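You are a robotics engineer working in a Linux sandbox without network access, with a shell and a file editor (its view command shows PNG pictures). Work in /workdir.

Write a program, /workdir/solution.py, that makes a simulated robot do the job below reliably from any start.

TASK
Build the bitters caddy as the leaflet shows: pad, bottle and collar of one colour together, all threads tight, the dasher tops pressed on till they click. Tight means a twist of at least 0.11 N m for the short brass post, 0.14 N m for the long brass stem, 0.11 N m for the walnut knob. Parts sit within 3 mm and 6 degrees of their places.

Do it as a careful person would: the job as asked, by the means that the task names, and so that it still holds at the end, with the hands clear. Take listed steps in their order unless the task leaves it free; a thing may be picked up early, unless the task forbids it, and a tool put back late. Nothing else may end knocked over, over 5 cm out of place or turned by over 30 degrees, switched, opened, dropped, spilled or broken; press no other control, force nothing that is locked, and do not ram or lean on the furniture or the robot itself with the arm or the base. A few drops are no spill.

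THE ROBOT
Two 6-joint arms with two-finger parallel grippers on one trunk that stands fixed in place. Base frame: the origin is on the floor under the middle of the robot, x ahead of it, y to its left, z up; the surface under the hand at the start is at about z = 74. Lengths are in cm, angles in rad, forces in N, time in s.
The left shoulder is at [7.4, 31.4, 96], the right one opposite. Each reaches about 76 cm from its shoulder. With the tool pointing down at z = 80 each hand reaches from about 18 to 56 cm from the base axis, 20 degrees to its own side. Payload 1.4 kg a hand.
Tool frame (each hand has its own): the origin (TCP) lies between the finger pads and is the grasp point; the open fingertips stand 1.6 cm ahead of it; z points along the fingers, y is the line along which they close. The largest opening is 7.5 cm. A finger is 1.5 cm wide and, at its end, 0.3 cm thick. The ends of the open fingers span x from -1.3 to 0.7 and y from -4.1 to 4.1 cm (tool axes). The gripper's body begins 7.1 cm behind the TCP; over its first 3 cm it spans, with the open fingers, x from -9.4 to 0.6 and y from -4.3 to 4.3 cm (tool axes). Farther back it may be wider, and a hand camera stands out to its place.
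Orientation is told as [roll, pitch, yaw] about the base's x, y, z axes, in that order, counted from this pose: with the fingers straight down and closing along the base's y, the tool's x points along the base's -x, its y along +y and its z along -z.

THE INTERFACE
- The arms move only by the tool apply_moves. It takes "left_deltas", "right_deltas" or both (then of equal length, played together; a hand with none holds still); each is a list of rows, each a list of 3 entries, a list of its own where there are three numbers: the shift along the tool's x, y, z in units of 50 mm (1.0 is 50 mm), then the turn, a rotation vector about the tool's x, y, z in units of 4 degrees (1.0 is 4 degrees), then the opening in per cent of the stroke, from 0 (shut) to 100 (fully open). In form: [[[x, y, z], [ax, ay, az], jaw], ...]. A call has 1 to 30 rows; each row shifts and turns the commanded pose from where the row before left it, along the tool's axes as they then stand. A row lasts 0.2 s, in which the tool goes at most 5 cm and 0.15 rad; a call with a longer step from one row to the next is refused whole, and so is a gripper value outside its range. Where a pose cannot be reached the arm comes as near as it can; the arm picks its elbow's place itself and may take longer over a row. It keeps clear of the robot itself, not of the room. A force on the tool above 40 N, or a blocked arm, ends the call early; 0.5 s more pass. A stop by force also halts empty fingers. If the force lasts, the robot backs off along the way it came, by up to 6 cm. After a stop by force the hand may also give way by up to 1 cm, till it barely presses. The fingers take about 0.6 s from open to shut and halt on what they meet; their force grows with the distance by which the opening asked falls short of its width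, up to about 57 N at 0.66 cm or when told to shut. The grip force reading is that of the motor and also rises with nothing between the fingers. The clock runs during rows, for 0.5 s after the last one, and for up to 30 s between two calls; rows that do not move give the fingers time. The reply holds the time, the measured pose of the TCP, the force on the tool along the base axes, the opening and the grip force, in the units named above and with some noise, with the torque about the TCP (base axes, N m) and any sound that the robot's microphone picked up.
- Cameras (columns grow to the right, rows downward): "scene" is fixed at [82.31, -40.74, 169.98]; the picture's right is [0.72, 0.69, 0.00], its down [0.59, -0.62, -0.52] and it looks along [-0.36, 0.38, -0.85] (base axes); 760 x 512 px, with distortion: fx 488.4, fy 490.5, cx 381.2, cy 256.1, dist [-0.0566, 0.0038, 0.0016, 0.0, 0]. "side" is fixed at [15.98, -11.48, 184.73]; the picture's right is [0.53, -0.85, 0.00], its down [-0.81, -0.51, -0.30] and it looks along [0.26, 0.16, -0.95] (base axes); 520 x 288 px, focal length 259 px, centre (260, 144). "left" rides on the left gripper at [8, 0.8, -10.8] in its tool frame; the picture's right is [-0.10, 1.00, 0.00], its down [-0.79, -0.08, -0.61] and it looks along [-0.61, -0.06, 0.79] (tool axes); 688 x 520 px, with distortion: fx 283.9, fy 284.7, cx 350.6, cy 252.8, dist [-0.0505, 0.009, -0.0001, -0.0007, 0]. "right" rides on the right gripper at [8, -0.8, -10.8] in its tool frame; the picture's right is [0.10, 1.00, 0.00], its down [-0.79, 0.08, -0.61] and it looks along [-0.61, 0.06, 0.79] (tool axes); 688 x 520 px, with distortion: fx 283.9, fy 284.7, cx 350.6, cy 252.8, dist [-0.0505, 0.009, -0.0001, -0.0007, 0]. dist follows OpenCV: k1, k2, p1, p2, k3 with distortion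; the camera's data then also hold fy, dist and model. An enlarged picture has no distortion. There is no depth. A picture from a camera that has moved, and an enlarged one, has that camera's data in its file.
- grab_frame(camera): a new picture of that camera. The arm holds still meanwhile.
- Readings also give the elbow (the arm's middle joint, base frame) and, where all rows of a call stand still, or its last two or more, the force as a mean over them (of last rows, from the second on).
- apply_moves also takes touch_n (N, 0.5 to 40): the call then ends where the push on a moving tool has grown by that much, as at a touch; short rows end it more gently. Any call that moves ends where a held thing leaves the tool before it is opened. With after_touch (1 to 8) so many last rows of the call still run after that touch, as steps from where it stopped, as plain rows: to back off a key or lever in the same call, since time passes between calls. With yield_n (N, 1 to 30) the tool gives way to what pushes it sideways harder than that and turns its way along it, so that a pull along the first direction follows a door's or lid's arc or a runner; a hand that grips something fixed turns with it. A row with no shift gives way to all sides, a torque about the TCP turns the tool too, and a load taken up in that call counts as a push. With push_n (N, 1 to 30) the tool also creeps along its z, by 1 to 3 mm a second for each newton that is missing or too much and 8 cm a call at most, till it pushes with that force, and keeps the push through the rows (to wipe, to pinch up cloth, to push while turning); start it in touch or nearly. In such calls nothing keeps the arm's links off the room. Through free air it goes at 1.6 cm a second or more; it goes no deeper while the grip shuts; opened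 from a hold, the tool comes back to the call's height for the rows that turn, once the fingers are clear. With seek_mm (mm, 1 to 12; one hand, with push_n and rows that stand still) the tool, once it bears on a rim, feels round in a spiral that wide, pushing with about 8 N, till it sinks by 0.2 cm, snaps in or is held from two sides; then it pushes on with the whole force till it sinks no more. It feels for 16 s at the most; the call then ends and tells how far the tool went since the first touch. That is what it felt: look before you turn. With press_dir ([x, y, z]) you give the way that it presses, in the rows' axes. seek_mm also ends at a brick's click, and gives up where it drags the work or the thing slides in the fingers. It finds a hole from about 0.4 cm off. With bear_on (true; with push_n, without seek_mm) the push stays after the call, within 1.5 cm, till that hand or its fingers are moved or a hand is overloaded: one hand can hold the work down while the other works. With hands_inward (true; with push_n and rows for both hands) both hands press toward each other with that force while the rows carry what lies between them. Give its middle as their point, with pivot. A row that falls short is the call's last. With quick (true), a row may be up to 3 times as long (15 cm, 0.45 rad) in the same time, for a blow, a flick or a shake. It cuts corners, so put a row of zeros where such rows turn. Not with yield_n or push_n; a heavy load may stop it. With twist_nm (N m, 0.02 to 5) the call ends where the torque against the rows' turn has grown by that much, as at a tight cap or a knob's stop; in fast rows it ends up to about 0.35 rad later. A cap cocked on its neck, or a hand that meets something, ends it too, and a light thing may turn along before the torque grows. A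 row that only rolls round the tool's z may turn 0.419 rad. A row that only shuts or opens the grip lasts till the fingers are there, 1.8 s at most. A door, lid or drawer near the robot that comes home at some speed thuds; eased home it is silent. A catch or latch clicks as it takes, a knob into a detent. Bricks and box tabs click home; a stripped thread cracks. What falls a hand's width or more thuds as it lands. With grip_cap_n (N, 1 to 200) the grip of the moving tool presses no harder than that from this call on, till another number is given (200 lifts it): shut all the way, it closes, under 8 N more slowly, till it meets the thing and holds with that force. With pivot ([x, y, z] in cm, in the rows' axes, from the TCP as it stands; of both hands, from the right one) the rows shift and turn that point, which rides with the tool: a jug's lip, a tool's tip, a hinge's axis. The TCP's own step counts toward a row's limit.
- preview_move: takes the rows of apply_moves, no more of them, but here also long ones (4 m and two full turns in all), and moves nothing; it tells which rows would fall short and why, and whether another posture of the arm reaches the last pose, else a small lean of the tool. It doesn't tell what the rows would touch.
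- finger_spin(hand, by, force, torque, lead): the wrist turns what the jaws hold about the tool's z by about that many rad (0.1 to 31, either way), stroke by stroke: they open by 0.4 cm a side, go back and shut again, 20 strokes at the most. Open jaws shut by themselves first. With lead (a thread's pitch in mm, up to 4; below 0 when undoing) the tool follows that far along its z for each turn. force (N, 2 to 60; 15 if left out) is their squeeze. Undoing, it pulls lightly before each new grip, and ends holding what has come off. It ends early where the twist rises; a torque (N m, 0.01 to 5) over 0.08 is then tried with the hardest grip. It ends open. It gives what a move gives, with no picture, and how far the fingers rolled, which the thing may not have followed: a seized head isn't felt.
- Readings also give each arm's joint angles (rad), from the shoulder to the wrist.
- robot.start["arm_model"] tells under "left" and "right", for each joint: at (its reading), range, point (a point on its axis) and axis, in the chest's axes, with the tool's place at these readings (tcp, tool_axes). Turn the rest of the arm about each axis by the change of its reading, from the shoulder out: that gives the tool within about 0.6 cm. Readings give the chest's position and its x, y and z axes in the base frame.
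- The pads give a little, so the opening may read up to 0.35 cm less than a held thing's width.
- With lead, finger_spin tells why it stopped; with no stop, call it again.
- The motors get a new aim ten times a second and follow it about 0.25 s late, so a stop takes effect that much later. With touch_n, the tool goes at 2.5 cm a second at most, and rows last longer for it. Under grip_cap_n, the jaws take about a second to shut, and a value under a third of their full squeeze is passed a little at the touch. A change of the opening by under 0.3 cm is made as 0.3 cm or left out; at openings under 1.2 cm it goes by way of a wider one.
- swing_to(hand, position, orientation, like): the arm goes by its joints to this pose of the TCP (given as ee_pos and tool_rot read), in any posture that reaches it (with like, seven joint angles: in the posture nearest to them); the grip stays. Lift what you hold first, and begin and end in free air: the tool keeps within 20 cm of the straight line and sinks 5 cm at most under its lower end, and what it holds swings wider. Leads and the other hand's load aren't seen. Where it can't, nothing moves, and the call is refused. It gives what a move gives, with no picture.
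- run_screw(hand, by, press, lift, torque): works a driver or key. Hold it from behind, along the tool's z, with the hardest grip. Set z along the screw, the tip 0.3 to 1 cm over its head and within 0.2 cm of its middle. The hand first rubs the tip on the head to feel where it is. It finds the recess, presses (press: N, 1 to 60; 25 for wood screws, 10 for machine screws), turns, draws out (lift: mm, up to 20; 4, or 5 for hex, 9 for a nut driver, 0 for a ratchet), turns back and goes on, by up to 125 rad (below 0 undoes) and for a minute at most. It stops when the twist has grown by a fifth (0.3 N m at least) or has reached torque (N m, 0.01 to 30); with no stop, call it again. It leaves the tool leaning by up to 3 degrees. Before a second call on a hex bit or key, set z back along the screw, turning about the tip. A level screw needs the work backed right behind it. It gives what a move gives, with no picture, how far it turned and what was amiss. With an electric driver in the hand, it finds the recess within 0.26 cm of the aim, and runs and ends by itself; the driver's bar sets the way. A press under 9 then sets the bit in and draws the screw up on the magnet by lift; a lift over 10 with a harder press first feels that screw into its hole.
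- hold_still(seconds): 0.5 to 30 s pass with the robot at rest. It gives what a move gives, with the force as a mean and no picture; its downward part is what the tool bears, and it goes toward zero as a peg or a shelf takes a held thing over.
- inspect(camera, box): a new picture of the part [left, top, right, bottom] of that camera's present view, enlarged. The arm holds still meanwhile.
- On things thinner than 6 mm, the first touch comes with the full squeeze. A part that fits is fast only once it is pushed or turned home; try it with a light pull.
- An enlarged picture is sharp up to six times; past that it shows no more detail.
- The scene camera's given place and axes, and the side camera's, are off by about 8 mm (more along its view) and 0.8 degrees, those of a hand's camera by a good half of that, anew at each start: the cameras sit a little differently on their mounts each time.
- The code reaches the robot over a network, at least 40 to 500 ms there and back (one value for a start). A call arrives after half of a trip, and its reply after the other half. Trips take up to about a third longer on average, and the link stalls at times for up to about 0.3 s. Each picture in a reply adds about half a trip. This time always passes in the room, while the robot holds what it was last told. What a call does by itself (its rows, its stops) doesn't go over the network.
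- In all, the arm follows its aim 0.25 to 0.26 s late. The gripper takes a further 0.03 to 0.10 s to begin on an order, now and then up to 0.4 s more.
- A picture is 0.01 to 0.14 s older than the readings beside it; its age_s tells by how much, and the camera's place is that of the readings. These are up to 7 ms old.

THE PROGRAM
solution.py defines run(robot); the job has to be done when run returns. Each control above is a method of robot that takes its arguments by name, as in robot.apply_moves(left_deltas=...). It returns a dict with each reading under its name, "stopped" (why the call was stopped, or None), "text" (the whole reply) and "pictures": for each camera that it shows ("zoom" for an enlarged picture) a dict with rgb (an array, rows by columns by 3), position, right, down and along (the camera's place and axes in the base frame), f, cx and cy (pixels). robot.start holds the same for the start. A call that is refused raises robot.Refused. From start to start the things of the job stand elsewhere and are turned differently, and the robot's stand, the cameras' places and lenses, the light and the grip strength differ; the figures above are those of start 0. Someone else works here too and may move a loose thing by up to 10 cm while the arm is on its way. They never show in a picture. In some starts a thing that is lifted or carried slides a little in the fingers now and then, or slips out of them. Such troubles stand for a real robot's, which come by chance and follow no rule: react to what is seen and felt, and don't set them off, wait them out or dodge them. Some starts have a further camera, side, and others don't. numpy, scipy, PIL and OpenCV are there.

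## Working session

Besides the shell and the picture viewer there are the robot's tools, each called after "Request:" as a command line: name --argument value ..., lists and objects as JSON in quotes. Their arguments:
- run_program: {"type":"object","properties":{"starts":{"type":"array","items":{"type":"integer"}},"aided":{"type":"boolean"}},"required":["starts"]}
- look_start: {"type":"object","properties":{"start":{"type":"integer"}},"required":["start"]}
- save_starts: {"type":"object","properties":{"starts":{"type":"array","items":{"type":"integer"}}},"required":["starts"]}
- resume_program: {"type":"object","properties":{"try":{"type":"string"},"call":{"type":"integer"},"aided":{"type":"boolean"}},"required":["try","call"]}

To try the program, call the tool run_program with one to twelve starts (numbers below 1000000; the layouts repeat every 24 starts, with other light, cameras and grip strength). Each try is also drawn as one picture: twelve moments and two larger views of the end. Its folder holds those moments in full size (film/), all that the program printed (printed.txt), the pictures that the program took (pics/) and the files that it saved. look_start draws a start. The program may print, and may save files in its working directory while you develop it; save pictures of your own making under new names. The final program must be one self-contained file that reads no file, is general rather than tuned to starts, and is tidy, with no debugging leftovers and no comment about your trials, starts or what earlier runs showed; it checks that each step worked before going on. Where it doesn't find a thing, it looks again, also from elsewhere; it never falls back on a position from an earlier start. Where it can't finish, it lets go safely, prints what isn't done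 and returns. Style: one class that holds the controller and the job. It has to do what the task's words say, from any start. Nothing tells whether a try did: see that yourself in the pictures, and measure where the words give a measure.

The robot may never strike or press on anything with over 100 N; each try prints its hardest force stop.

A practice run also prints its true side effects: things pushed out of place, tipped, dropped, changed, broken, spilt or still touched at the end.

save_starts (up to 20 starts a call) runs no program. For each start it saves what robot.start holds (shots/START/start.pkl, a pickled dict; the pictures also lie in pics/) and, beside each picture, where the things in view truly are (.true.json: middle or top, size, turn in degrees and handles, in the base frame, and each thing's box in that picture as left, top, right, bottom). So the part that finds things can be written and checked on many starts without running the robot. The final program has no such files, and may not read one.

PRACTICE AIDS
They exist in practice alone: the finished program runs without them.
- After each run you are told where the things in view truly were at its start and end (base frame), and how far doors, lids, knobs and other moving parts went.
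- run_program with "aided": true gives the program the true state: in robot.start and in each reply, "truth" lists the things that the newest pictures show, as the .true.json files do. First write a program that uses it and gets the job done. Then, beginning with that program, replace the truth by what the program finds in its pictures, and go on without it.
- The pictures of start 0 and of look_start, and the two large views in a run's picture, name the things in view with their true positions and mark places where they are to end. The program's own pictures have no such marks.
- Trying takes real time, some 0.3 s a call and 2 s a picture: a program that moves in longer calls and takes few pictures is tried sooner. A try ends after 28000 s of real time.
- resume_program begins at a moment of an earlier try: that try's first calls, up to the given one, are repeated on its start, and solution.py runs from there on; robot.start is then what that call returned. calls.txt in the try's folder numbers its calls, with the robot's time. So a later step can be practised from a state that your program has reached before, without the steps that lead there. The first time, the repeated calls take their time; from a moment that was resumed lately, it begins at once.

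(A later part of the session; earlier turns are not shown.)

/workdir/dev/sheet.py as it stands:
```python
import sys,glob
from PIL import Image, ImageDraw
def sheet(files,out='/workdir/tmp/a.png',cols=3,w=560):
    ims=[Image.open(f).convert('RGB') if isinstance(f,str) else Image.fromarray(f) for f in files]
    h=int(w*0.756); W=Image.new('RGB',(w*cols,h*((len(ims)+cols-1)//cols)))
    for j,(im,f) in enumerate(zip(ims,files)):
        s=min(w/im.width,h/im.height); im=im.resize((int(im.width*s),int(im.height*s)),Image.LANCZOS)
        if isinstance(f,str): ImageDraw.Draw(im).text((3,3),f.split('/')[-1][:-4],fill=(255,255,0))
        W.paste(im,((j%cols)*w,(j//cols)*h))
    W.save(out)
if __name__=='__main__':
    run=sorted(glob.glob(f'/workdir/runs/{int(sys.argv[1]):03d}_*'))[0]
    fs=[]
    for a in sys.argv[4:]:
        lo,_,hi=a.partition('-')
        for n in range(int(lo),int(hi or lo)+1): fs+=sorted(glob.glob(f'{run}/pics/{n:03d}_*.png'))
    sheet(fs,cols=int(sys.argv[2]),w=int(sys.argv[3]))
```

```bash
cd /workdir; cat src/60_handling.py src/70_job.py
```

```text
    # ---- Handling ----

    def sight(self, shot, part, span, doubt, least):
        """Corrects the pose of a part that isn't held, and tells whether the picture shows it."""
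        seen, sure = self.compare(shot, part, part.pose, span, doubt)
        if sure > least:
            part.pose = seen
        return sure > least

    def sight_loose(self, shot, part, span):
        if not self.sight(shot, part, span, [1, 1, 0.3, 0.01, 0.01, 0.1], 0.45 if part.colour in POCKETS else 0.6):
            self.lose(part)
            raise RuntimeError(f"the {part.name} isn't where it was")

    def sight_held(self, shot):
        """Corrects how the part sits in the fingers, in which it may have slid or swung."""
        arm, part, tool = shot.arm, shot.arm.held, shot.hand.pose
        doubt = [0.3, 0.04, 0.2, 0.006, 0.06, 0.06 if part.kind == "plate" else 0.006]
        best, grasp, covers = 0, arm.grasp, [shot.hand, *self.known(part)]
        for swing, span in [(0, 0.6)] + [(swing, 1.5) for swing in (0, 0.15, -0.15, 0.3, -0.3, 0.5, -0.5)]:
            if best < 0.85:
                seen, share = self.locate(shot, part.shape, tool @ pose(PAD, swing * Y) @ pose(-PAD) @ arm.grasp, span,
                                          doubt, covers, tool @ pose(PAD), tool[:3, [0, 2]].T)
                if share / KINDS[part.kind].clear > max(best + 0.03, 0.4):
                    best, grasp = share / KINDS[part.kind].clear, inv(tool) @ seen
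        self._s = best
        arm.grasp = grasp

    def best_hold(self, arm, part, opening, leans):
        """The hand's best pose in the part's frame, with one of these leans against the part's axis."""
        headings = QUARTERS if part.kind == "plate" else HEADINGS
        offsets = [0, -0.8, -1.6] if lies(part.pose) and part.colour == "brass" else [0]
        headings, leans, offsets = grid(headings, leans, offsets).T
        points = np.outer(KINDS[part.kind].hold + offsets, Z) + 0.15 * part.pose[2, :3] * lies(part.pose)
        tools = part.pose @ aimed(points, headings, leans, PAD)
        kept = tools[:, 2, 2] < -0.55
        tools, things = tools[kept], self.obstacles(arm, part)
        floor = moved(part.pose, part.shape.cloud)[:, 2].min() - 0.35
        costs = sum(self.rate(arm, pose(rise * Z) @ tools, opening, things, floor)[1] for rise in (0, 4))
        costs += (2 * np.arccos(-tools[:, 2, 2].clip(-1)) + 2 * abs(tools[:, 2, 1]) - 0.5 * offsets[kept]
                  + 0.2 * norm(difference(self.tool(arm), tools)[:, 3:], axis=1))
        costs += 2 * sum((tools[:, :3, 1] @ closing) ** 8 for closing in part.missed)
        part.hemmed = not np.isfinite(costs).any()
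        return inv(part.pose) @ tools[self.cheapest(costs, f"the hand can't get at the {part.name}")]

    def take_hold(self, arm, part, leans):
        """Closes the fingers on a part, after a look at it and its neighbours from just above."""
        kind = KINDS[part.kind]
        low = lies(part.pose) or kind.hold < 1.2  # wider fingers could straddle a tray's rim there
        opening = round(kind.width + (1 if low else 1.6), 1)
        self.grip(arm, opening)
        for attempt in range(5):
            hold = self.best_hold(arm, part, opening, leans)
            cloud = moved(part.pose, part.shape.cloud)
            rise = max(4, cloud[:, 2].max() + 2.5 - moved(part.pose @ hold, [PAD])[0, 2])
            hover = pose(rise * Z) @ part.pose @ hold
            way = difference(self.tool(arm), hover)
            if attempt and norm(way[:3]) < 1.5 and norm(way[3:]) < 0.2:
                break
            self.go(arm, hover)
            self.settle(arm, 0.4)
            shot = self.look(arm, cloud, 4)
            self.sight_loose(shot, part, 3)
            for other in self.known(part):
                shown = in_view(shot, moved(other.pose, other.shape.cloud), [shot.hand, part]).mean()
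                if shown > 0.5 and not other.on and norm(other.pose[:3, 3] - cloud.mean(0)) < 18:
                    self.sight(shot, other, 2.5, [1, 1, 0.3, 0.01, 0.01, 0.05], 0.75)
        self.line(arm, hover)
        self.settle(arm, 0.15)
        self.sight_loose(self.look(arm, moved(part.pose, part.shape.cloud), 2.2), part, 0.7)
        self.line(arm, pose((rise - 1.5) * Z) @ part.pose @ hold)
        self.line(arm, part.pose @ hold, 0.2)
        self.settle(arm, 0.15)
        self.grip(arm, 0, kind.squeeze)
        if abs(arm.width - kind.width + 0.1) > 0.3:
            part.missed.append(self.tool(arm)[:3, 1])
            raise RuntimeError(f"the fingers missed the {part.name}")
        arm.held, arm.grasp = part, inv(self.tool(arm)) @ part.pose
        arm.grasp = pose(-Y * moved(arm.grasp, [moved(hold, [PAD])[0] * Z])[0, 1]) @ arm.grasp

    def pick(self, arm, part, leans):
        self.take_hold(arm, part, leans)
        part.on, part.missed = False, []
        self.line(arm, pose(4.5 * Z) @ kinematics(arm.true, arm.goal)[0], 0.2)

    def let_go(self, arm):
        part = arm.held
        arm.goal = arm.joints
        self.follow(arm, [arm.goal] * 8, -Z, shake=(2, 0))
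        part.pose = self.tool(arm) @ arm.grasp
        self.grip(arm, arm.width + 1.2)
        arm.held = None
        below = [one for one in self.known() if one.on] if part.on else [part]
        top = max(moved(one.pose, one.shape.cloud)[:, 2].max() for one in below)
        self.line(arm, pose(np.clip(top + 1.5 - self.tool(arm)[2, 3], 4, 8) * Z) @ self.tool(arm), 0.25)

    def free_place(self, arm, on_side):
        """A pose for the held part on the arm's side of the table's front, and the tool's pose to put it there."""
        part = arm.held
        closing, ahead = arm.grasp[1:3, :3]
        roll = np.arctan2(-closing[0], closing[1])
        arm.grasp = arm.grasp @ spin(Z, roll + np.pi * (ahead[:2] @ [np.cos(roll), np.sin(roll)] < 0))
        rest = on_its_side(part.shape) if on_side else np.eye(4)
        # A hand that would lean too far leaves the part slightly tipped, and it rocks upright.
        tipped = rest if on_side else spin(Y, np.clip(np.arccos(-ahead[2]) - STEEPEST, 0, 0.15))
        tipped = pose(-Z * moved(tipped, part.shape.cloud)[:, 2].min()) @ tipped
        places = grid([25, 28, 31], np.multiply(arm.side, [15, 19, 24, 29, 34]), [TABLE], HEADINGS)
        places = pose(places[:, :3], np.outer(places[:, 3], Z))
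        things, opening = [RIMS, *self.obstacles(arm)], round(arm.width + 1.2, 1)
        holds = [tipped @ inv(arm.grasp)] + [rest @ aimed(KINDS[part.kind].hold * Z, np.pi, ASKEW, PAD)] * on_side
        costs = sum(self.rate(arm, pose(rise * Z) @ places @ hold, opening, things, TABLE - 0.5)[1]
                    for rise in (0, 4) for hold in holds)
        costs += (3 - self.clearance(part.shape, places @ rest, things, 0)) ** 2
        place = places[self.cheapest(costs, f"there is no room to put the {part.name} down")]
        return place @ rest, place @ holds[0]

    def set_down(self, arm, on_side):
        """Puts the held part down upright, or lying handy to be stood up. It may swing in the fingers on the way."""
        part = arm.held
        for attempt in range(4):
            planned = arm.grasp
            self.sight_held(self.look(arm, moved(self.tool(arm) @ arm.grasp, part.shape.cloud), 1))
            if attempt and norm(difference(planned, arm.grasp)[3:]) < 0.04:
                break
            rest, tool = self.free_place(arm, on_side)
            self.go(arm, pose(3 * Z) @ tool)
            self.settle(arm)
        self.line(arm, tool, 0.15)
        self.follow(arm, [arm.goal] * 12, -3 * Z, shake=(2, 1))
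        self.tell("  set down", inv(rest) @ self.tool(arm) @ arm.grasp, self.reply[arm.name + "_moment"])
        self.let_go(arm)
        part.pose = rest

    def make_room(self, part):
        """Sets aside the loose part nearest to one that the hand can't get at."""
        part.hemmed = False
        others = [other for other in self.known(part) if not other.on and other.kind != "plate"]
        gaps = [self.clearance(part.shape, part.pose[None], [other], 0)[0] for other in others]
        if min(gaps, default=3) < 3:
            self.set_down(self.fetch(others[np.argmin(gaps)]), False)

    def fetch(self, part):
        """Lifts a part, standing it up first if it lies, and tells which hand has it."""
        if part.hemmed:
            self.make_room(part)
        self.find(part)
        arm = self.left if part.pose[1, 3] > WORK[1] else self.right
        self.park(self.other(arm))
        if lies(part.pose):
            self.pick(arm, part, np.outer([1, -1], np.arange(4, 9) * np.pi / 12).ravel())
            self.set_down(arm, True)
            self.pick(arm, part, [ASKEW])
            self.set_down(arm, False)
        # Only at about this lean do the fingers pass between the bottles with the plate.
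        self.pick(arm, part, [0.33, 0.39] if part.kind == "plate" else np.arange(10) * 0.09)
        return arm

    # ---- Fitting ----

    def easiest_turn(self, arm, target):
        """The turn about the target's axis at which the hand best brings its part there."""
        part = arm.held
        turns = spin(Z, QUARTERS if part.kind == "plate" else HEADINGS)
        things, opening = self.obstacles(arm), round(arm.width + 1.2, 1)
        stages = [np.eye(4), pose((KINDS[part.kind].hovers + 1.5) * Z)] + [spin(Z, -0.9)] * (part.kind in THREADS)
        costs = sum(self.rate(arm, target @ stage @ turns @ inv(arm.grasp), opening, things, TABLE)[1]
                    for stage in stages)
        return turns[self.cheapest(costs, f"there is no room to fit the {part.name}")]

    def sight_seat(self, arm, seat, grasp_too):
        """Corrects the pose of the held part's host, and maybe the grasp, and tells whether the host is in sight."""
        part, host = arm.held, arm.held.host
        shown = np.vstack([moved(self.tool(arm) @ arm.grasp, part.shape.cloud), moved(host.pose @ seat, [-2 * Z])])
        shot = self.look(arm, shown, 3)
        if grasp_too:
            self.sight_held(shot)
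        part.pose = shot.hand.pose @ arm.grasp
        if not self.sight_caddy(shot):
            return False
        play = {"bottle": [0.08, 0.08, 0.01, 0.003, 0.003, 0.001], "plate": [0.05, 0.05, 0.03, 0.002, 0.002, 0.04]}
        if host.kind in play and self.sight(shot, host, 0.2, play[host.kind], 0.6):
            host.place = inv(self.base.pose) @ host.pose
        return True

    def line_up(self, arm):
        """Holds the part above its seat, by pictures of both. Gives the seat, turned as suits the hand."""
        part, kind, planned = arm.held, KINDS[arm.held.kind], None
        for attempt in range(5):
            if planned is None or norm(difference(planned, arm.grasp)[3:]) > 0.1:
                seat, planned = part.seat @ self.easiest_turn(arm, part.host.pose @ part.seat), arm.grasp
            hover = part.host.pose @ seat @ pose(kind.hovers * Z) @ inv(arm.grasp)
            way = difference(self.tool(arm), hover)
            if attempt and norm(way[:3]) < 0.8 and norm(way[3:]) < 0.06:
                return seat
            self.go(arm, pose(1.5 * Z) @ hover)
            self.line(arm, hover, 0.2)
            self.settle(arm)
            if not self.sight_seat(arm, seat, True):
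                self.find_caddy(arm)
        raise RuntimeError(f"the {part.name} doesn't come to rest over its seat")

    def mate(self, arm):
        """Slips the held part onto its host, wiggling it where it bears on a rim."""
        part, kind = arm.held, KINDS[arm.held.kind]
        seat = self.line_up(arm)
        # The hand creeps outward as it presses, so it aims a hair short, and by another amount after a setback.
        short = 0.07 * ((part.kind not in THREADS) + (0, 1, -1)[self.setbacks % 3])
        aside = pose(-short * spin(Z, self.bearing(arm, part.host.pose[:3, 3]))[:3, 0])

        def above(height):
            return aside @ part.host.pose @ seat @ pose(height * Z) @ inv(arm.grasp)

        def height():
            return (inv(part.host.pose @ seat) @ self.tool(arm) @ arm.grasp)[2, 3]

        if part.kind == "plate":
            self.line(arm, above(6.5), 0.1)
            self.settle(arm, 0.1)
        self.line(arm, above(kind.meets + 0.45), 0.1)
        self.settle(arm)
        self.sight_seat(arm, seat, False)
        self.line(arm, above(kind.meets + 0.35), 0.1)
        self.settle(arm, 0.07)
        self.probe(arm, seat, "near")
        self.line(arm, above(kind.meets - 0.3), 0.05)
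        angles, sinks = np.arange(14) * np.pi / 6, kind.meets - kind.rests > 0.3
        for sideways in (0, 0.8, 1.6, 2.4, 3.2) if sinks else (1.2, 0):
            pushes = np.c_[sideways * np.cos(angles), sideways * np.sin(angles), [-2.5] * 14]
            self.follow(arm, [arm.goal] * 14, pushes, shake=(2, 1.5))
            self.probe(arm, seat, f"wiggle{sideways}")
            if sinks and height() < kind.meets - 0.25:
                self.line(arm, above(kind.rests), 0.1, force=-1.5 * Z, shake=(1.5, 1.5))
                self.follow(arm, [arm.goal] * 10, -3 * Z, shake=(2, 0.5))
                break
        self.probe(arm, seat, "down")
        if height() > kind.rests + 0.25:
            raise RuntimeError(f"the {part.name} doesn't go on")
        if part.kind in THREADS:
            self.twist(arm, (self.tool(arm) @ arm.grasp)[:3, 3], 0.9)
            self.probe(arm, seat, "turned")
            arm.goal, before = arm.joints, height()
            self.follow(arm, [arm.goal] * 12, 4 * Z, shake=(2.5, 1))
            self.probe(arm, seat, "pulled")
            if height() > before + 0.45:
                raise RuntimeError(f"the {part.name} hasn't caught its thread")

    def twist(self, arm, axis, angle):
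        """Turns the tool clockwise about an upright axis, along the thread, and tells the torque at the end."""
        start = kinematics(arm.true, arm.goal)[0]
        angles = np.linspace(0, -angle, 13)
        tools = pose(axis + np.outer(angles, Z) * PITCH / (2 * np.pi)) @ spin(Z, angles) @ pose(-axis) @ start
        self.follow(arm, self.eased(arm, self.reach(arm, tools)[0], 1), -1.5 * Z * (angle > 0))
        return self.reply[arm.name + "_moment"][2]

    def tighten(self, arm, part):
        """Turns a part home with an upright hand, stroke by stroke, till it resists with more than the twist asked."""
        kind, (tight, squeeze) = KINDS[part.kind], THREADS[part.kind]

        def start(rise):
            point = moved(self.base.pose @ part.place, [(kind.hold + rise) * Z])[0]
            return point, aimed(point, self.bearing(arm, point) + 1.7, 0, PAD)

        self.grip(arm, kind.width + 1.2)
        self.go(arm, start(5)[1])
        self.settle(arm)
        if not self.sight_caddy(self.look(arm, moved(part.pose, part.shape.cloud), 5)):
            self.find_caddy(arm)
            raise RuntimeError("the caddy has moved")
        free = []
        for stroke in range(int(kind.rests / 0.06) + 7):
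            point, tool = start(max(0, kind.rests - 0.06 * stroke))
            self.line(arm, tool, 0.3)
            self.settle(arm)
            if stroke:  # the first stroke, with open fingers, tells the wrist's own friction
                self.grip(arm, 0, squeeze)
                if abs(arm.width - kind.width + 0.1) > 0.3:
                    self.lose(part)
                    raise RuntimeError(f"the {part.name} isn't on its thread")
            turned = hard = 0  # one plainly hard reading will do, or two that are hard enough
            while hard < 2 and (hard or turned < 3):
                step = 0.2 if hard else min(0.525, 3.15 - turned)
                twist, turned = self.twist(arm, point, step), turned + step
                self.tell("  stroke", stroke, turned, twist)
                excess = twist - np.median(free) - tight if stroke else 0
                hard = hard + 1 + (excess > 0.15) if excess > 0.04 else 0
                free += [] if hard else [twist]
            self.follow(arm, [arm.goal] * 2)
            self.grip(arm, kind.width + 1.2)
            if hard:
                part.pose = self.base.pose @ part.place
                self.line(arm, pose(5 * Z) @ self.tool(arm), 0.3)
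                return
            self.twist(arm, point, -turned)
        raise RuntimeError(f"the {part.name} doesn't get tight")

    def press(self, arm):
        """Presses the held dasher top down, ever harder, till it clicks."""
        force = 3
        while not arm.held.on and force < 36:
            self.follow(arm, [arm.goal] * 8, np.outer(np.linspace(force, force + 8, 6)[[0, 1, 2, 3, 4, 5, 5, 5]], -Z))
            force += 8
        self.tell("  press", force, arm.held.on, self.reply[arm.name + "_contact_force"])
        self.follow(arm, [arm.goal] * 6, np.outer(np.linspace(force, 0, 6), -Z))
        if not arm.held.on:
            raise RuntimeError("the dasher top doesn't click")

    # ---- The job ----

    def confirm(self, arm, part):
        """Checks in a picture that a part sits in its place, looking from other sides if it doesn't seem so."""
        seen = False
        for turn in (None, 0, 0.9, -0.9):
            cloud = moved(self.base.pose @ part.place, part.shape.cloud)
            if turn is None or self.view(arm, cloud.mean(0), 28, turn, 0.3, TABLE + 15):
                shot = self.look(arm, cloud, 4.5)
                if self.sight_caddy(shot) and self.sight(shot, part, 0.8, [0.3, 0.3, 0.15, 0.03, 0.03, 0.03], 0.45):
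                    seen, offset = True, inv(self.base.pose @ part.place) @ part.pose
                    self.tell("  confirm", offset)
                    shift = moved(offset, [part.shape.middle])[0] - part.shape.middle
                    if norm(shift[:2]) < 0.3 and shift[2] < 0.3 and offset[2, 2] > np.cos(0.09):
                        part.place = part.place @ spin(Z, np.arctan2(offset[1, 0], offset[0, 0]))
                        return
        if part.kind not in THREADS:
            part.on = False
            if not seen:
                self.lose(part)
        raise RuntimeError(f"the {part.name} isn't in its place")

    def install(self, part):
        """Takes one part through its step of the leaflet, from whatever state it is in."""
        self.unload(part)
        arm = next((arm for arm in self.arms if arm.held), None)
        if not part.on:
            arm = arm or self.fetch(part)
            self.mate(arm)
            if part.kind == "dasher":
                self.press(arm)
            part.on = True
        arm = arm or min(self.arms, key=lambda arm: norm(self.tool(arm)[:2, 3] - WORK))
        if arm.held:
            self.let_go(arm)
        if part.kind in THREADS:
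            self.tighten(arm, part)
        if part.kind != "dasher":  # its click has told that it is home
            self.confirm(arm, part)
        part.pose, part.done = self.base.pose @ part.place, True

    def regain(self):
        """After a setback: sees what the hands still hold, and takes them clear."""
        for arm in self.arms:
            part = arm.held
            if part and arm.width < KINDS[part.kind].width - 0.6:
                part.pose, arm.held = self.tool(arm) @ arm.grasp, None
                self.lose(part)
            elif part and part.on:
                self.let_go(arm)
                continue
            if not arm.held and arm.opening == 0:
                self.grip(arm, arm.width + 1.2)
            if self.tool(arm)[2, 3] < TABLE + 21:
                arm.goal = arm.joints
                self.line(arm, pose(5 * Z) @ self.tool(arm), 0.2)

    def persist(self, action, *arguments):
        """Tries an action over and over, now and then from scratch, with empty hands."""
        for attempt in range(10):
            self.setbacks = attempt
            try:
                if attempt:
                    self.regain()
                if attempt in (4, 7):
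                    self.stand_back()
                return action(*arguments)
            except (RuntimeError, ValueError, self.robot.Refused) as setback:
                print("Setback:", setback)
                self.tell("SETBACK", str(setback))
        raise RuntimeError("too many setbacks")

    def unload(self, kept=None):
        """Puts down whatever a hand holds, but for one part."""
        for arm in self.arms:
            if arm.held and arm.held is not kept:
                self.set_down(arm, bool(arm.grasp[2, 2] > -0.5))

    def stand_back(self):
        self.unload()
        for arm in self.arms:
            self.park(arm)

    def build(self):
        try:
            self.persist(self.prepare)
            self.persist(self.survey)
            for part in self.parts[1:]:
                self.persist(self.install, part)
        except RuntimeError as trouble:
            print("Giving up:", trouble)
        try:
            self.persist(self.regain)
            self.persist(self.stand_back)
        except RuntimeError as trouble:
            print("The hands aren't clear:", trouble)
        missing = [part.name for part in self.parts if not part.done]
        print("Not done: " + ", ".join(missing) if missing else "The caddy is built.")


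def run(robot):
    CaddyBuilder(robot).build()
```

```bash
cd /workdir; cat dev/harness.py dev/ed.py dev/build.py dev/final.py dev/lg.sh tmp/driver.py tmp/dropper.py tmp/t2.py; ls runs
```

```text
import sys,pickle,os,time,traceback,glob
sys.path.insert(0,'/workdir/dev')
os.environ.setdefault('OMP_NUM_THREADS','1'); os.environ.setdefault('OPENBLAS_NUM_THREADS','1')
import caddy
from caddy import *
cv2.setNumThreads(1)
np.set_printoptions(precision=3, suppress=True, linewidth=200)
import builtins
def print(*a,**k):
    if 'file' in k or not os.environ.get('IN_TRY'): return builtins.print(*a,**k)
    with open('log.txt','a') as o: builtins.print(*a,file=o)
caddy.print=lambda *a: None if a[0].startswith("Setback") else (print(*a),builtins.print(*a))
class Tap:
    def __init__(s,robot,n=0): os.environ['IN_TRY']='1'; s._r=robot; s.n=n; s.start=robot.start; s.Refused=robot.Refused; s.truth=robot.start.get('truth'); s.log=[]
    def __getattr__(s,k):
        f=getattr(s._r,k)
        def g(**a):
            r=f(**a); s.n+=1
            if r.get('truth'): s.truth=r['truth']
            if r.get('stopped'): print(f'[{s.n}] STOPPED',r['stopped'][:200])
            extra=[l for l in r['text'].split('\n') if not l.startswith(('left_','right_','chest','time','stops so far','left joints','right joints')) and l.strip()] if 'time' in r else []
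            if extra and not r.get('stopped'): print(f'[{s.n}]',' | '.join(extra)[:300])
            if 'time' in r:
                h=a.get('hand') or ('left' if 'left_deltas' in a else 'right')
                with open('trace.txt','a') as o: print(s.n,k[:5],h[0],len(a.get(h+'_deltas',[])),'t',r['time'],r[h+'_ee_pos'],r[h+'_tool_rot'],'w',r[h+'_grip_width'],r[h+'_grasp_force'],'F',r.get(h+'_mean force',r[h+'_contact_force']),r[h+'_moment'],*extra,file=o)
            return r
        return g
def vec(T): return np.r_[T[:3,3],np.degrees(Rotation.from_matrix(T[:3,:3]).as_rotvec())]
def dif(A,B): d=difference(A,B); return np.r_[d[:3],np.degrees(d[3:])]
class Dev(CaddyBuilder):
    DRAW=True; KEEP=False
    def __init__(s,robot,state=None):
        if state:
            run,start,call=state; f=f"/workdir/runs/{run:03d}_start{start}/state_{call}.pkl"
            s.__dict__.update(pickle.load(open(f,'rb'))); s.robot=Tap(robot,call)
            for p in s.parts:
                p.shape=SHAPES[p.kind]; p.__dict__.setdefault('hemmed',False)
            s.base.done=True; s.__dict__.setdefault('chance',np.random.default_rng(0)); s.setbacks=0
        else: super().__init__(Tap(robot))
        s._drawn={}
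    def say(s,*a):
        with open('log.txt','a') as o: print(f'[{s.robot.n}]',*a,file=o)
    def mark(s,name=''):
        d={k:v for k,v in s.__dict__.items() if k not in('robot','_drawn')}; d['reply']=dict(s.reply,pictures=None)
        pickle.dump(d,open(f'state_{s.robot.n}.pkl','wb')); s.say('=====',name,f't={s.reply["time"]:.0f} cpu={time.process_time():.0f}')
    def look(s,*a,**k):
        sh=super().look(*a,**k); sh.n=s.robot.n
        pickle.dump(dict(pose=sh.pose,focus=sh.focus,centre=sh.centre,hand=sh.hand.pose,width=sh.arm.width,arm=sh.arm.name,joints=sh.arm.joints),open(f'shot_{sh.n}.pkl','wb')); return sh
    def fit(s,shot,shape,frame,doubt,covers=(),*a,**k):
        T,share=super().fit(shot,shape,frame,doubt,covers,*a,**k)
        s._share=share
        if not getattr(s,'_in',0): s.draw(shot,shape,T,share,covers)
        return T,share
    def locate(s,shot,shape,frame,span,doubt,covers=(),*a,**k):
        s._in=1; T,share=super().locate(shot,shape,frame,span,doubt,covers,*a,**k); s._in=0; s.draw(shot,shape,T,share,covers); return T,share
    def draw(s,shot,shape,T,share,covers):
        if s.DRAW and share>.15:
            if shot.n not in s._drawn: s._drawn={shot.n:(255*(shot.rgb/255.)**.7).astype(np.uint8)}
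            im=s._drawn[shot.n]; P,uv,n=s.outline(shot,shape,T,250,covers)
            if len(uv):
                for u in uv: cv2.circle(im,tuple(np.round(u*16).astype(int).tolist()),14,(255,0,255),-1,cv2.LINE_AA,4)
                cv2.putText(im,f'{share:.2f}',tuple(np.clip(uv.min(0),15,480).astype(int).tolist()),0,.5,(255,255,0),1)
            cv2.imwrite(f'fit_{shot.n:04d}.jpg',im[...,::-1])
    def true(s,name): return [t for t in s.robot.truth if name in t['name']]
def raw_file(d,n):
    ns=sorted(int(f.split('_')[-1][:-4]) for f in glob.glob(d+'/shot_*.pkl')); ps=sorted(glob.glob(d+'/pics/*_zoom.png'),key=lambda f:int(os.path.basename(f).split('_')[0]))
    return ps[ns.index(n)-len(ns)] if n in ns else None
def load_shot(run,n):
    d=glob.glob(f'/workdir/runs/{run:03d}_*')[0] if isinstance(run,int) else run
    m=pickle.load(open(f'{d}/shot_{n}.pkl','rb')); rgb=cv2.imread(raw_file(d,n))[...,::-1].copy()
    return Record(pose=m['pose'],focus=m['focus'],centre=m['centre'],rgb=rgb,image=cv2.GaussianBlur(rgb.astype(np.float32),(0,0),.8),fields={},n=n,width=m['width'],joints=m['joints'],armname=m['arm'],
                  hand=Record(shape=hand_shape(round(m['width'],1)).without_camera,pose=m['hand']))
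def _settle(s,arm,*a):
    e=lambda:(moved(kinematics(arm.true,arm.goal)[0],[PAD])-moved(s.tool(arm),[PAD]))[0]*10
    e0=e(); n=s.robot.n; r=CaddyBuilder.settle(s,arm,*a)
    open('settle.txt','a').write(f'{s.robot.n} {arm.name} {a} {np.round(s.misses,2).tolist()}\n')
    if getattr(s,'VS',0): s.say('settle',e0.round(1),'->',e().round(1),s.robot.n-n,'bias',(arm.bias*1e3).round(0))
    return r
Dev.settle=_settle
NAMES={'post':'post','stem':'stem','knob':'knob','plate':'plate','bottle':'bottle','collar':'collar','top':'dasher'}
def true_parts(truth):
    out=[]
    for t in truth:
        w=t['name'].split(); k=NAMES.get(w[-1])
        if k:
            T=pose([*t['centre'][:2],t['foot_top_z'][0]],Z*np.radians(t['yaw']))
            out.append(Record(kind=k,colour=w[0] if w[0] in POCKETS else None,shape=SHAPES[k],pose=T,placed=False,t=t))
    return out
def report_cal(s):
    print=s.say; r=s._cal; print((r.x[:30].reshape(2,15)*np.r_[[57.3]*6,1,1,1,[57.3]*3,1,1,1]).round(2)); f=r.fun[30:].reshape(-1,6)*([.4]*3+[.172]*3); print('views',[len(a.views) for a in s.arms],'rms',f.std(0).round(2),'max',abs(f).max(0).round(2),'base',vec(s.base.pose))

def _fmt(a):
    if isinstance(a,np.ndarray) and a.shape==(4,4): return vec(a).round(2)
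    if isinstance(a,(float,np.floating)): return round(float(a),2)
    return a
Dev.tell=lambda s,*a: s.say(*map(_fmt,a))
def _sp(s,shot,part,*a,**k):
    T=part.pose; r=CaddyBuilder.sight(s,shot,part,*a,**k); s.say('    saw',part.name,r,round(s._sure,2),dif(T,part.pose).round(2)); return r
def _cmp(s,*a):
    r=CaddyBuilder.compare(s,*a); s._sure=r[1]; return r
def _sh(s,shot):
    T=shot.arm.grasp; r=CaddyBuilder.sight_held(s,shot); s.say('    held',round(s._s,2),dif(T,shot.arm.grasp).round(2),'grasp',vec(shot.arm.grasp).round(1)); return r
def _inst(s,part):
    s.say('install',part.name); CaddyBuilder.install(s,part); s.mark(part.name+' done')
def _rec(s,shots,part,*a):
    D=s.DRAW; s.DRAW=False; CaddyBuilder.recognise(s,shots,part,*a); s.DRAW=D; s.say('  recognise',part.name,None if part.pose is None else vec(part.pose).round(1))
def _surv(s): s.mark('prepared'); report_cal(s); CaddyBuilder.survey(s); s.mark('surveyed')
def _bh(s,arm,part,*a):
    h=CaddyBuilder.best_hold(s,arm,part,*a); T=part.pose@h; s.say('  hold',vec(T)[:3].round(1),'tilt',round(np.degrees(np.arccos(-T[2,2]))),'q',s.reach(arm,T)[0].round(2)); return h
def _regain(s): s.mark('before regain'); CaddyBuilder.regain(s)
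Dev.sight=_sp; Dev.sight_held=_sh; Dev.compare=_cmp; Dev.install=_inst; Dev.recognise=_rec; Dev.survey=_surv; Dev.best_hold=_bh; Dev.regain=_regain
def _sc(s,*a):
    T=s.base.pose; r=CaddyBuilder.sight_caddy(s,*a); s.say('    caddy',r,round(s._sure,2),dif(T,s.base.pose).round(2)); return r
Dev.sight_caddy=_sc
import copy
def _probe(s,arm,seat,label):
    part=arm.held; keep=(arm.grasp,[(p,p.pose) for p in s.parts])
    def off():
        A=part.host.pose@seat; B=s.tool(arm)@arm.grasp; b=s.bearing(arm,A[:3,3]); d=spin(Z,-b)[:3,:3]@(B[:3,3]-A[:3,3]); return (d*10).round(1)
    T=s.tool(arm); b=s.bearing(arm,T[:3,3]); hd=np.arctan2(-T[1,0],-T[0,0])-b
    o=off()
    if s.PROBE:
        shown=np.vstack([moved(s.tool(arm)@arm.grasp,part.shape.cloud),moved(part.host.pose@seat,[-2*Z])]); shot=s.look(arm,shown,3)
        CaddyBuilder.sight_held(s,shot); o1=off(); CaddyBuilder.sight_caddy(s,shot); o2=off()
        s.say('PROBE',label,part.kind,arm.name,'heading',round(np.degrees((hd+np.pi)%(2*np.pi)-np.pi)),'fk',o,'held',o1,'caddy',o2,round(s._s,2),round(s._sure,2))
    else: s.say('PROBE',label,part.kind,arm.name,'heading',round(np.degrees((hd+np.pi)%(2*np.pi)-np.pi)),'fk',o)
    arm.grasp=keep[0]
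    for p,T in keep[1]: p.pose=T
Dev.probe=_probe; Dev.PROBE=False
def resumed(robot,*cands):
    def miss(c):
        r=pickle.load(open(f"/workdir/runs/{c[0]:03d}_start{c[1]}/state_{c[2]}.pkl",'rb'))['reply']
        return abs(r['time']-robot.start['time'])*.05+sum(norm(np.subtract(r[k],robot.start[k])) for k in('left_ee_pos','right_ee_pos'))
    c=min(cands,key=miss); d=Dev(robot,c); d.say('resumed',c,miss(c)); return d
def go_on(d,count=99):
    try:
        for part in [p for p in d.parts if not p.done][:count]: d.persist(d.install,part)
    except Exception: d.say(traceback.format_exc()); builtins.print(traceback.format_exc()[-300:])

class Dropper(Dev):
    """Practice only: lets parts fall from the lift, to exercise the recovery."""
    plan={}
    def pick(s,arm,part,leans):
        todo=s.plan.get(part.name) or s.plan.get(part.kind)
        if not todo: return super().pick(arm,part,leans)
        h,tilt=todo.pop(0)
        if h is None: return super().pick(arm,part,leans)
        s.take_hold(arm,part,leans); part.on,part.missed=False,[]
        T=kinematics(arm.true,arm.goal)[0]
        s.line(arm,pose(h*Z)@T@pose(PAD,tilt*Y)@pose(-PAD),.2)
        s.grip(arm,arm.width+.8)
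        s.line(arm,pose(2.5*Z)@kinematics(arm.true,arm.goal)[0],.3); s.grip(arm,0)
        raise RuntimeError(f'TEST DROP {part.name} {h} {tilt}')
import os
def P(f): return f if f.startswith('/') else '/workdir/src/'+f
def sub(f,a,b):
    f=P(f); s=open(f).read(); assert s.count(a)>=1,(f,a); open(f,'w').write(s.replace(a,b,1))
def between(f,a,b,new):
    f=P(f); s=open(f).read(); i=s.index(a); j=s.index(b,i+1) if b else len(s); open(f,'w').write(s[:i]+new+s[j:])
def build(): os.system('python3 /workdir/dev/build.py')
import glob
def build():
    s=''.join(open(f).read() for f in sorted(glob.glob('/workdir/src/*.py')))
    return s
if __name__=='__main__':
    open('/workdir/dev/caddy.py','w').write(build())
import re,ast,sys,builtins
sys.path.insert(0,'/workdir/dev')
from build import build
lines=[l for l in build().split('\n') if not re.search(r'self\.tell\(|self\.probe\(|self\._sure|self\._s |self\.misses|self\._cal',l)]
s='\n'.join(lines).rstrip('\n')+'\n'
out=sys.argv[1] if len(sys.argv)>1 else '/workdir/solution.py'
open(out,'w').write(s)
t=ast.parse(s)
for i,l in enumerate(s.split('\n'),1):
    if len(l)>120: print('long',i,len(l),l.strip()[:70])
    if l!=l.rstrip(): print('space',i)
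loads={n.id for n in ast.walk(t) if isinstance(n,ast.Name) and isinstance(n.ctx,ast.Load)}|{n.attr for n in ast.walk(t) if isinstance(n,ast.Attribute) and isinstance(n.ctx,ast.Load)}
for n in ast.walk(t):
    if isinstance(n,ast.FunctionDef):
        if n.name not in loads and n.name not in('run','__init__'): print('unused def',n.name)
        own={m.id for m in ast.walk(n) if isinstance(m,ast.Name) and isinstance(m.ctx,ast.Load)}
        for m in ast.walk(n):
            if isinstance(m,ast.Name) and isinstance(m.ctx,ast.Store) and m.id not in own and m.id!='_': print('unused local',n.name,m.id)
        for a in n.args.args:
            if a.arg not in own and a.arg!='self': print('unused arg',n.name,a.arg)
    if isinstance(n,ast.Name) and isinstance(n.ctx,ast.Store) and n.id not in loads and n.id!='_': print('unused',n.id)
    if isinstance(n,ast.keyword) and n.arg and n.arg not in loads: print('kw never read',n.arg,end='; ')
print(len(lines),'lines')
#!/bin/bash
# lg.sh RUN START FROM TO [file]
f=/workdir/runs/$(printf %03d $1)_start$2/${5:-log}.txt
if [ -z "$5" ]; then awk -v a=$3 -v b=$4 '{n=substr($1,2,length($1)-2)+0} n>=a && n<=b' $f | cut -c1-180; else awk -v a=$3 -v b=$4 '$1>=a && $1<=b' $f | cut -c1-230; fi
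import sys; sys.path.insert(0,'/workdir/dev')
from harness import *
def run(robot):
    d=Dev(robot)
    try: d.build()
    except Exception: d.say(traceback.format_exc()); print(traceback.format_exc()[-300:])
import sys; sys.path.insert(0,'/workdir/dev')
from harness import *
def run(robot):
    d=Dropper(robot)
    d.plan={k:[(3,0)] for k in ('post','blue bottle','green bottle','red bottle','orange bottle','plate','stem','knob','blue collar','red collar')}
    d.plan['dasher']=[(3,0),(None,0),(3,0),(None,0),(3,0)]
    try: d.build()
    except Exception: d.say(traceback.format_exc()); print(traceback.format_exc()[-300:])
import sys; sys.path.insert(0,'/workdir/dev')
from harness import *
def state(run,start,call):
    d=CaddyBuilder.__new__(CaddyBuilder); d.__dict__.update(pickle.load(open(f'/workdir/runs/{run:03d}_start{start}/state_{call}.pkl','rb')))
    for p in d.parts: p.shape=SHAPES[p.kind]
    return d
if __name__=='__main__':
  mode=sys.argv[1]
  for st,call in ((100,496),(123,414),(131,407),(140,432)):
    d=state(37,st,call); part=[p for p in d.parts if p.name=='red bottle'][0]; part.pose=None
    for a in d.arms: a.held=None
    if mode=='free': d.room_for=lambda part,frame:True
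    run=f'/workdir/runs/037_start{st}'
    have=sorted(n for n in (int(f.split('_')[-1][:-4]) for f in glob.glob(run+'/shot_*.pkl')) if n>call)[:5]
    for n in have:
        shot=load_shot(run,n); t=time.time()
        r=sorted(d.sightings(shot,part,True),key=lambda f:-f[1])[:3]
        print(st,n,[(round(float(s),2),moved(T,[part.shape.middle])[0].round(1).tolist(),round(np.degrees(np.arctan2(T[1,2],T[0,2])))) for T,s in r],round(time.time()-t,1))
003_start1
004_start10
005_start10
006_start10
007_start9
008_start0
008_start11
008_start7
008_start9
009_start9
010_start10
011_start0
012_start0
013_start10
013_start13
014_start10
014_start13
015_start10
015_start13
016_start10
016_start13
017_start10
018_start10
019_start10
020_start10
021_start10
022_start10
023_start24
023_start25
023_start27
023_start30
023_start31
023_start32
023_start33
023_start36
023_start41
023_start42
023_start44
023_start47
024_start49
024_start50
024_start58
024_start60
024_start65
024_start68
025_start73
025_start74
025_start82
025_start84
025_start89
025_start92
026_start84
027_start82
028_start73
028_start82
028_start84
028_start92
029_start73
030_start100
030_start102
030_start103
030_start113
030_start114
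030_start96
030_start97
030_start99
031_start123
031_start125
031_start128
031_start129
031_start131
031_start132
031_start133
031_start134
031_start135
031_start136
031_start139
031_start141
032_start128
033_start129
033_start133
033_start140
033_start142
033_start143
033_start146
033_start152
033_start154
034_start0
035_start160
035_start161
035_start162
035_start163
035_start164
035_start165
035_start166
035_start167
035_start168
035_start169
035_start170
035_start171
036_start160
036_start164
036_start165
036_start167
036_start168
036_start171
037_start100
037_start102
037_start113
037_start123
037_start131
037_start140
038_start100
038_start102
038_start113
038_start123
038_start131
038_start140
039_start100
039_start102
039_start104
039_start107
039_start111
039_start140
```

```bash
cd /workdir; grep -n "SETBACK\|install\|set down" runs/039_start100/log.txt | cut -c1-170 | sed -n 1,90p
```

```text
23:[85] install brass post
32:[105] SETBACK TEST DROP brass post 3 0
34:[107] install brass post
43:[129]   set down [ 0.13 -0.34  0.18 -0.05 -0.17 -0.6 ] [-0.06, 0.05, -0.04]
51:[152]   set down [ 0.15 -0.18  0.37 -0.28  7.29 -0.04] [-0.13, 0.04, -0.04]
112:[288] install blue bottle
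119:[309] SETBACK TEST DROP blue bottle 3 0
121:[311] install blue bottle
140:[350] install green bottle
146:[371] SETBACK TEST DROP green bottle 3 0
148:[373] install green bottle
165:[408] install red bottle
170:[425] SETBACK TEST DROP red bottle 3 0
172:[427] install red bottle
185:[451]   set down [ 0.27 -0.37  0.1   0.11 -0.31 -0.48] [-0.03, 0.03, 0.06]
193:[474]   set down [ 0.04 -0.24  0.27 -0.25  8.4  -0.02] [-0.01, 0.02, 0.03]
208:[507] install orange bottle
213:[526] SETBACK TEST DROP orange bottle 3 0
215:[528] install orange bottle
230:[550]   set down [ 0.2  -0.45  0.11  0.12 -0.28 -0.87] [-0.03, 0.02, -0.02]
238:[573]   set down [-0.13 -0.13  0.16  0.14  8.37 -0.35] [0.05, 0.02, -0.02]
253:[607] install plate
259:[624] SETBACK TEST DROP plate 3 0
261:[626] install plate
278:[666] install brass stem
283:[685] SETBACK TEST DROP brass stem 3 0
285:[687] install brass stem
294:[719]   set down [ 0.19 -0.32  0.18 -0.22 -0.43 -0.59] [-0.07, 0.02, -0.05]
302:[742]   set down [ 0.09  0.06 -0.21 -0.06  0.04  0.07] [-0.06, 0.08, -0.02]
305:[750] SETBACK the brass stem isn't where it was
307:[751] install brass stem
315:[773]   set down [-0.02 -0.18 -0.    0.17 -1.18 -0.43] [0.04, -0.01, 0.0]
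324:[797]   set down [-0.05 -0.13 -0.4  -0.01  0.87  0.03] [-0.05, 0.06, 0.0]
327:[805] SETBACK the brass stem isn't where it was
329:[806] install brass stem
337:[827]   set down [-0.04 -0.13 -0.   -0.12 -1.17 -0.59] [0.0, -0.05, -0.05]
346:[851]   set down [-0.24 -0.   -0.33 -0.37 -0.49  0.18] [-0.05, 0.06, 0.03]
349:[859] SETBACK the brass stem isn't where it was
351:[861] install brass stem
365:[893]   set down [-0.1  -0.26  0.1  -0.31 -1.03 -0.45] [-0.06, -0.02, 0.03]
374:[920]   set down [-0.22  0.09 -0.56  0.09  0.77  0.19] [-0.07, 0.0, -0.02]
377:[928] SETBACK the brass stem isn't where it was
379:[929] install brass stem
387:[949]   set down [-0.08 -0.15  0.01  0.23  0.12 -0.5 ] [-0.17, 0.01, 0.0]
394:[973]   set down [-0.09  0.31 -0.32  0.72  0.55  0.05] [-0.05, 0.07, -0.04]
397:[981] SETBACK the brass stem isn't where it was
399:[982] install brass stem
408:[1003]   set down [-0.06 -0.29  0.05 -0.01 -0.84 -0.53] [-0.04, 0.03, 0.05]
418:[1029]   set down [-0.18 -0.02 -0.41 -0.35  0.23  0.05] [-0.08, -0.02, 0.01]
421:[1037] SETBACK the brass stem isn't where it was
423:[1039] install brass stem
433:[1063]   set down [-0.04 -0.2  -0.03 -0.2  -0.57 -0.59] [0.07, 0.0, -0.06]
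446:[1091]   set down [-0.24 -0.2  -0.59 -0.87  0.26 -0.31] [0.01, -0.05, -0.11]
449:[1099] SETBACK the brass stem isn't where it was
451:[1100] install brass stem
460:[1123]   set down [ 0.04 -0.16 -0.12 -0.04  0.7  -0.11] [-0.09, 0.05, -0.07]
469:[1151]   set down [-0.06 -0.08 -0.55 -0.36 -0.05 -0.15] [-0.08, 0.12, -0.01]
472:[1159] SETBACK the brass stem isn't where it was
474:[1160] install brass stem
483:[1180]   set down [ 0.14 -0.17 -0.02 -0.19 -0.05 -0.18] [-0.11, 0.05, 0.0]
491:[1204]   set down [ 0.2  -0.03  0.04  0.19  7.83 -0.08] [0.09, 0.08, 0.02]
562:[1345] install blue collar
568:[1363] SETBACK TEST DROP blue collar 3 0
570:[1365] install blue collar
593:[1404] install green collar
598:[1420] SETBACK the fingers missed the green collar
600:[1422] install green collar
617:[1462] install red collar
622:[1479] SETBACK TEST DROP red collar 3 0
624:[1481] install red collar
642:[1517] install orange collar
660:[1550] install dasher
667:[1570] SETBACK TEST DROP dasher 3 0
669:[1572] install dasher
687:[1616] install dasher
692:[1633] SETBACK TEST DROP dasher 3 0
694:[1635] install dasher
712:[1682] install dasher
719:[1702] SETBACK TEST DROP dasher 3 0
721:[1704] install dasher
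738:[1741] install dasher
756:[1779] install knob
761:[1796] SETBACK TEST DROP knob 3 0
763:[1798] install knob
```

```bash
cd /workdir; dev/lg.sh 39 100 690 860 | grep -v "saw .*bottle\|saw .*collar\|saw dasher\|saw knob" | head -90; cat dev/show.py
```

```text
[690]   recognise brass stem None
[692]   recognise brass stem [  64.8  -15.8   74.5 -126.9    1.8  126. ]
[693]   hold [ 58.7 -15.6  75.6] tilt 30 q [0.31 0.98 1.31 0.28 1.75 0.27]
[696]     saw brass stem True 0.99 [-0.18 -0.06  0.66  0.01  0.13  0.2 ]
[696]   hold [ 58.5 -15.7  76.3] tilt 30 q [0.31 0.96 1.31 0.3  1.75 0.27]
[699]     saw brass stem True 1.01 [-0.02 -0.06 -0.01  0.    0.13 -0.1 ]
[712]     held 0.82 [ 0.1   0.   -0.07  0.2  -0.17  0.42] grasp [  -4.1    0.     4.2 -155.9    0.4  -89.1]
[717]     held 0.8 [ 0.01  0.02  0.   -0.14  0.12 -0.21] grasp [  -4.1    0.     4.2 -156.4   -0.   -89.1]
[719]   set down [ 0.19 -0.32  0.18 -0.22 -0.43 -0.59] [-0.07, 0.02, -0.05]
[723]   hold [ 31.  -21.4  76. ] tilt 42 q [ 0.05  0.38  2.47  0.2   0.86 -1.54]
[727]     saw brass stem True 0.9 [-0.13 -0.13 -0.24 -0.18 -0.01  0.26]
[727]   hold [ 30.9 -21.5  75.7] tilt 42 q [ 0.05  0.39  2.47  0.2   0.86 -1.55]
[730]     saw brass stem True 0.91 [ 0.01 -0.05  0.01 -0.25 -0.04  0.02]
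[736]     held 0.76 [ 1.38  0.09  1.51 -0.34 17.03 -0.27] grasp [ -2.7   0.1   6.5 173.3  -0.2  47.9]
[740]     held 0.79 [-0.04 -0.01  0.    0.05 -0.25  0.02] grasp [ -2.7   0.1   6.5 173.2  -0.1  48.3]
[742]   set down [ 0.09  0.06 -0.21 -0.06  0.04  0.07] [-0.06, 0.08, -0.02]
[746]   hold [ 25.  -34.   80.7] tilt 0 q [-0.2   0.12  2.44  0.52  1.59  0.03]
[750]     saw brass stem False 0.44 [0. 0. 0. 0. 0. 0.]
[750] SETBACK the brass stem isn't where it was
[750] ===== before regain t=1884 cpu=103
[751] install brass stem
[753]   recognise brass stem [  27.2  -34.7   74.4 -117.3   18.8  117.6]
[754]   hold [ 22.4 -33.1  75.5] tilt 30 q [-0.23  0.72  2.12  0.76  1.55  0.05]
[757]     saw brass stem True 0.94 [-0.48  0.33  0.44  0.07  0.2   0.12]
[757]   hold [ 21.9 -32.8  76. ] tilt 30 q [-0.22  0.7   2.14  0.77  1.54  0.06]
[760]     saw brass stem True 0.91 [0.   0.04 0.03 0.03 0.04 0.05]
[767]     held 0.9 [-0.01  0.03 -0.12 -0.28 -1.37  0.45] grasp [  -5.     0.    -1.7  -87.8   -0.7 -156.8]
[771]     held 0.91 [-0.06  0.01  0.06  0.05  1.2  -0.08] grasp [  -5.     0.    -1.6  -89.5   -0.6 -155.9]
[773]   set down [-0.02 -0.18 -0.    0.17 -1.18 -0.43] [0.04, -0.01, 0.0]
[777]   hold [ 28.  -26.4  76. ] tilt 42 q [-0.17  0.36  2.52  0.37  0.87 -1.84]
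[781]     saw brass stem True 0.93 [-0.09  0.46 -0.22 -0.5   0.04 -0.18]
[781]   hold [ 27.9 -25.9  75.8] tilt 41 q [-0.15  0.35  2.53  0.33  0.87 -1.8 ]
[784]     saw brass stem True 0.89 [ 0.02 -0.07  0.01 -0.03  0.03 -0.05]
[791]     held 0.8 [ 1.37  0.1   1.52 -0.49 17.14 -0.37] grasp [ -2.6   0.1   6.5 173.4  -0.2  47.8]
[795]     held 0.78 [-0.16 -0.01  0.18  0.2  -0.63  0.13] grasp [  -2.8    0.     6.7 -173.2   -0.   -48.8]
[797]   set down [-0.05 -0.13 -0.4  -0.01  0.87  0.03] [-0.05, 0.06, 0.0]
[801]   hold [ 25.  -34.   80.7] tilt 0 q [-0.1   0.11  2.46  0.51  1.59 -0.39]
[805]     saw brass stem False 0.25 [0. 0. 0. 0. 0. 0.]
[805] SETBACK the brass stem isn't where it was
[805] ===== before regain t=2028 cpu=114
[806] install brass stem
[808]   recognise brass stem [  27.4  -34.1   74.3 -119.3   15.3  119.7]
[809]   hold [ 22.5 -32.8  75.4] tilt 30 q [-0.19  0.73  2.12  0.77  1.56  0.03]
[812]     saw brass stem True 0.94 [-0.44  0.48  0.54  0.01  0.05  0.51]
[812]   hold [ 22.1 -32.4  76. ] tilt 30 q [-0.17  0.7   2.14  0.77  1.56  0.03]
[815]     saw brass stem True 0.94 [ 0.01 -0.03  0.01  0.07  0.26 -0.02]
[821]     held 0.89 [ 0.01  0.02 -0.08 -0.33 -1.27  0.53] grasp [  -5.     0.    -1.7  -88.    -0.8 -156.8]
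[825]     held 0.86 [-0.06  0.01  0.05  0.05  1.25 -0.09] grasp [  -5.     0.    -1.6  -89.7   -0.6 -155.8]
[827]   set down [-0.04 -0.13 -0.   -0.12 -1.17 -0.59] [0.0, -0.05, -0.05]
[831]   hold [ 28.  -26.4  76. ] tilt 42 q [-0.17  0.36  2.52  0.37  0.87 -1.84]
[835]     saw brass stem True 0.92 [-0.16  0.55 -0.21 -0.41 -0.01  0.34]
[835]   hold [ 27.9 -25.8  75.8] tilt 41 q [-0.14  0.35  2.53  0.34  0.87 -1.8 ]
[838]     saw brass stem True 0.88 [ 0.07 -0.06 -0.03 -0.04 -0.   -0.06]
[845]     held 0.73 [ 1.33  0.04  1.5   0.03 16.38  0.04] grasp [ -2.7   0.    6.4 173.1   0.2  49.3]
[849]     held 0.83 [ 0.1   0.07  0.17 -0.32  1.18 -0.12] grasp [ -2.6   0.1   6.6 173.3  -0.   47.4]
[851]   set down [-0.24 -0.   -0.33 -0.37 -0.49  0.18] [-0.05, 0.06, 0.03]
[855]   hold [ 25.  -29.   80.7] tilt 0 q [0.01 0.1  2.46 0.51 1.59 0.25]
[859]     saw brass stem False 0.46 [0. 0. 0. 0. 0. 0.]
[859] SETBACK the brass stem isn't where it was
[859] ===== before regain t=2168 cpu=124
import sys,glob,os
from sheet import sheet
from harness import raw_file
run=sorted(glob.glob(f'/workdir/runs/{int(sys.argv[1].split(":")[0]):03d}_start'+(sys.argv[1].split(':')[1] if ':' in sys.argv[1] else '*')))[0]
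fs=[]
for a in sys.argv[4:]:
    raw=a.endswith('r'); lo,_,hi=a.rstrip('r').partition('-')
    for n in range(int(lo),int(hi or lo)+1):
        f=f'{run}/fit_{n:04d}.jpg'
        fs+=[f] if os.path.exists(f) and not raw else [x for x in [raw_file(run,n)] if x]
names=[os.path.basename(f) for f in fs]; print(names)
sheet(fs,cols=int(sys.argv[2]),w=int(sys.argv[3]))
```

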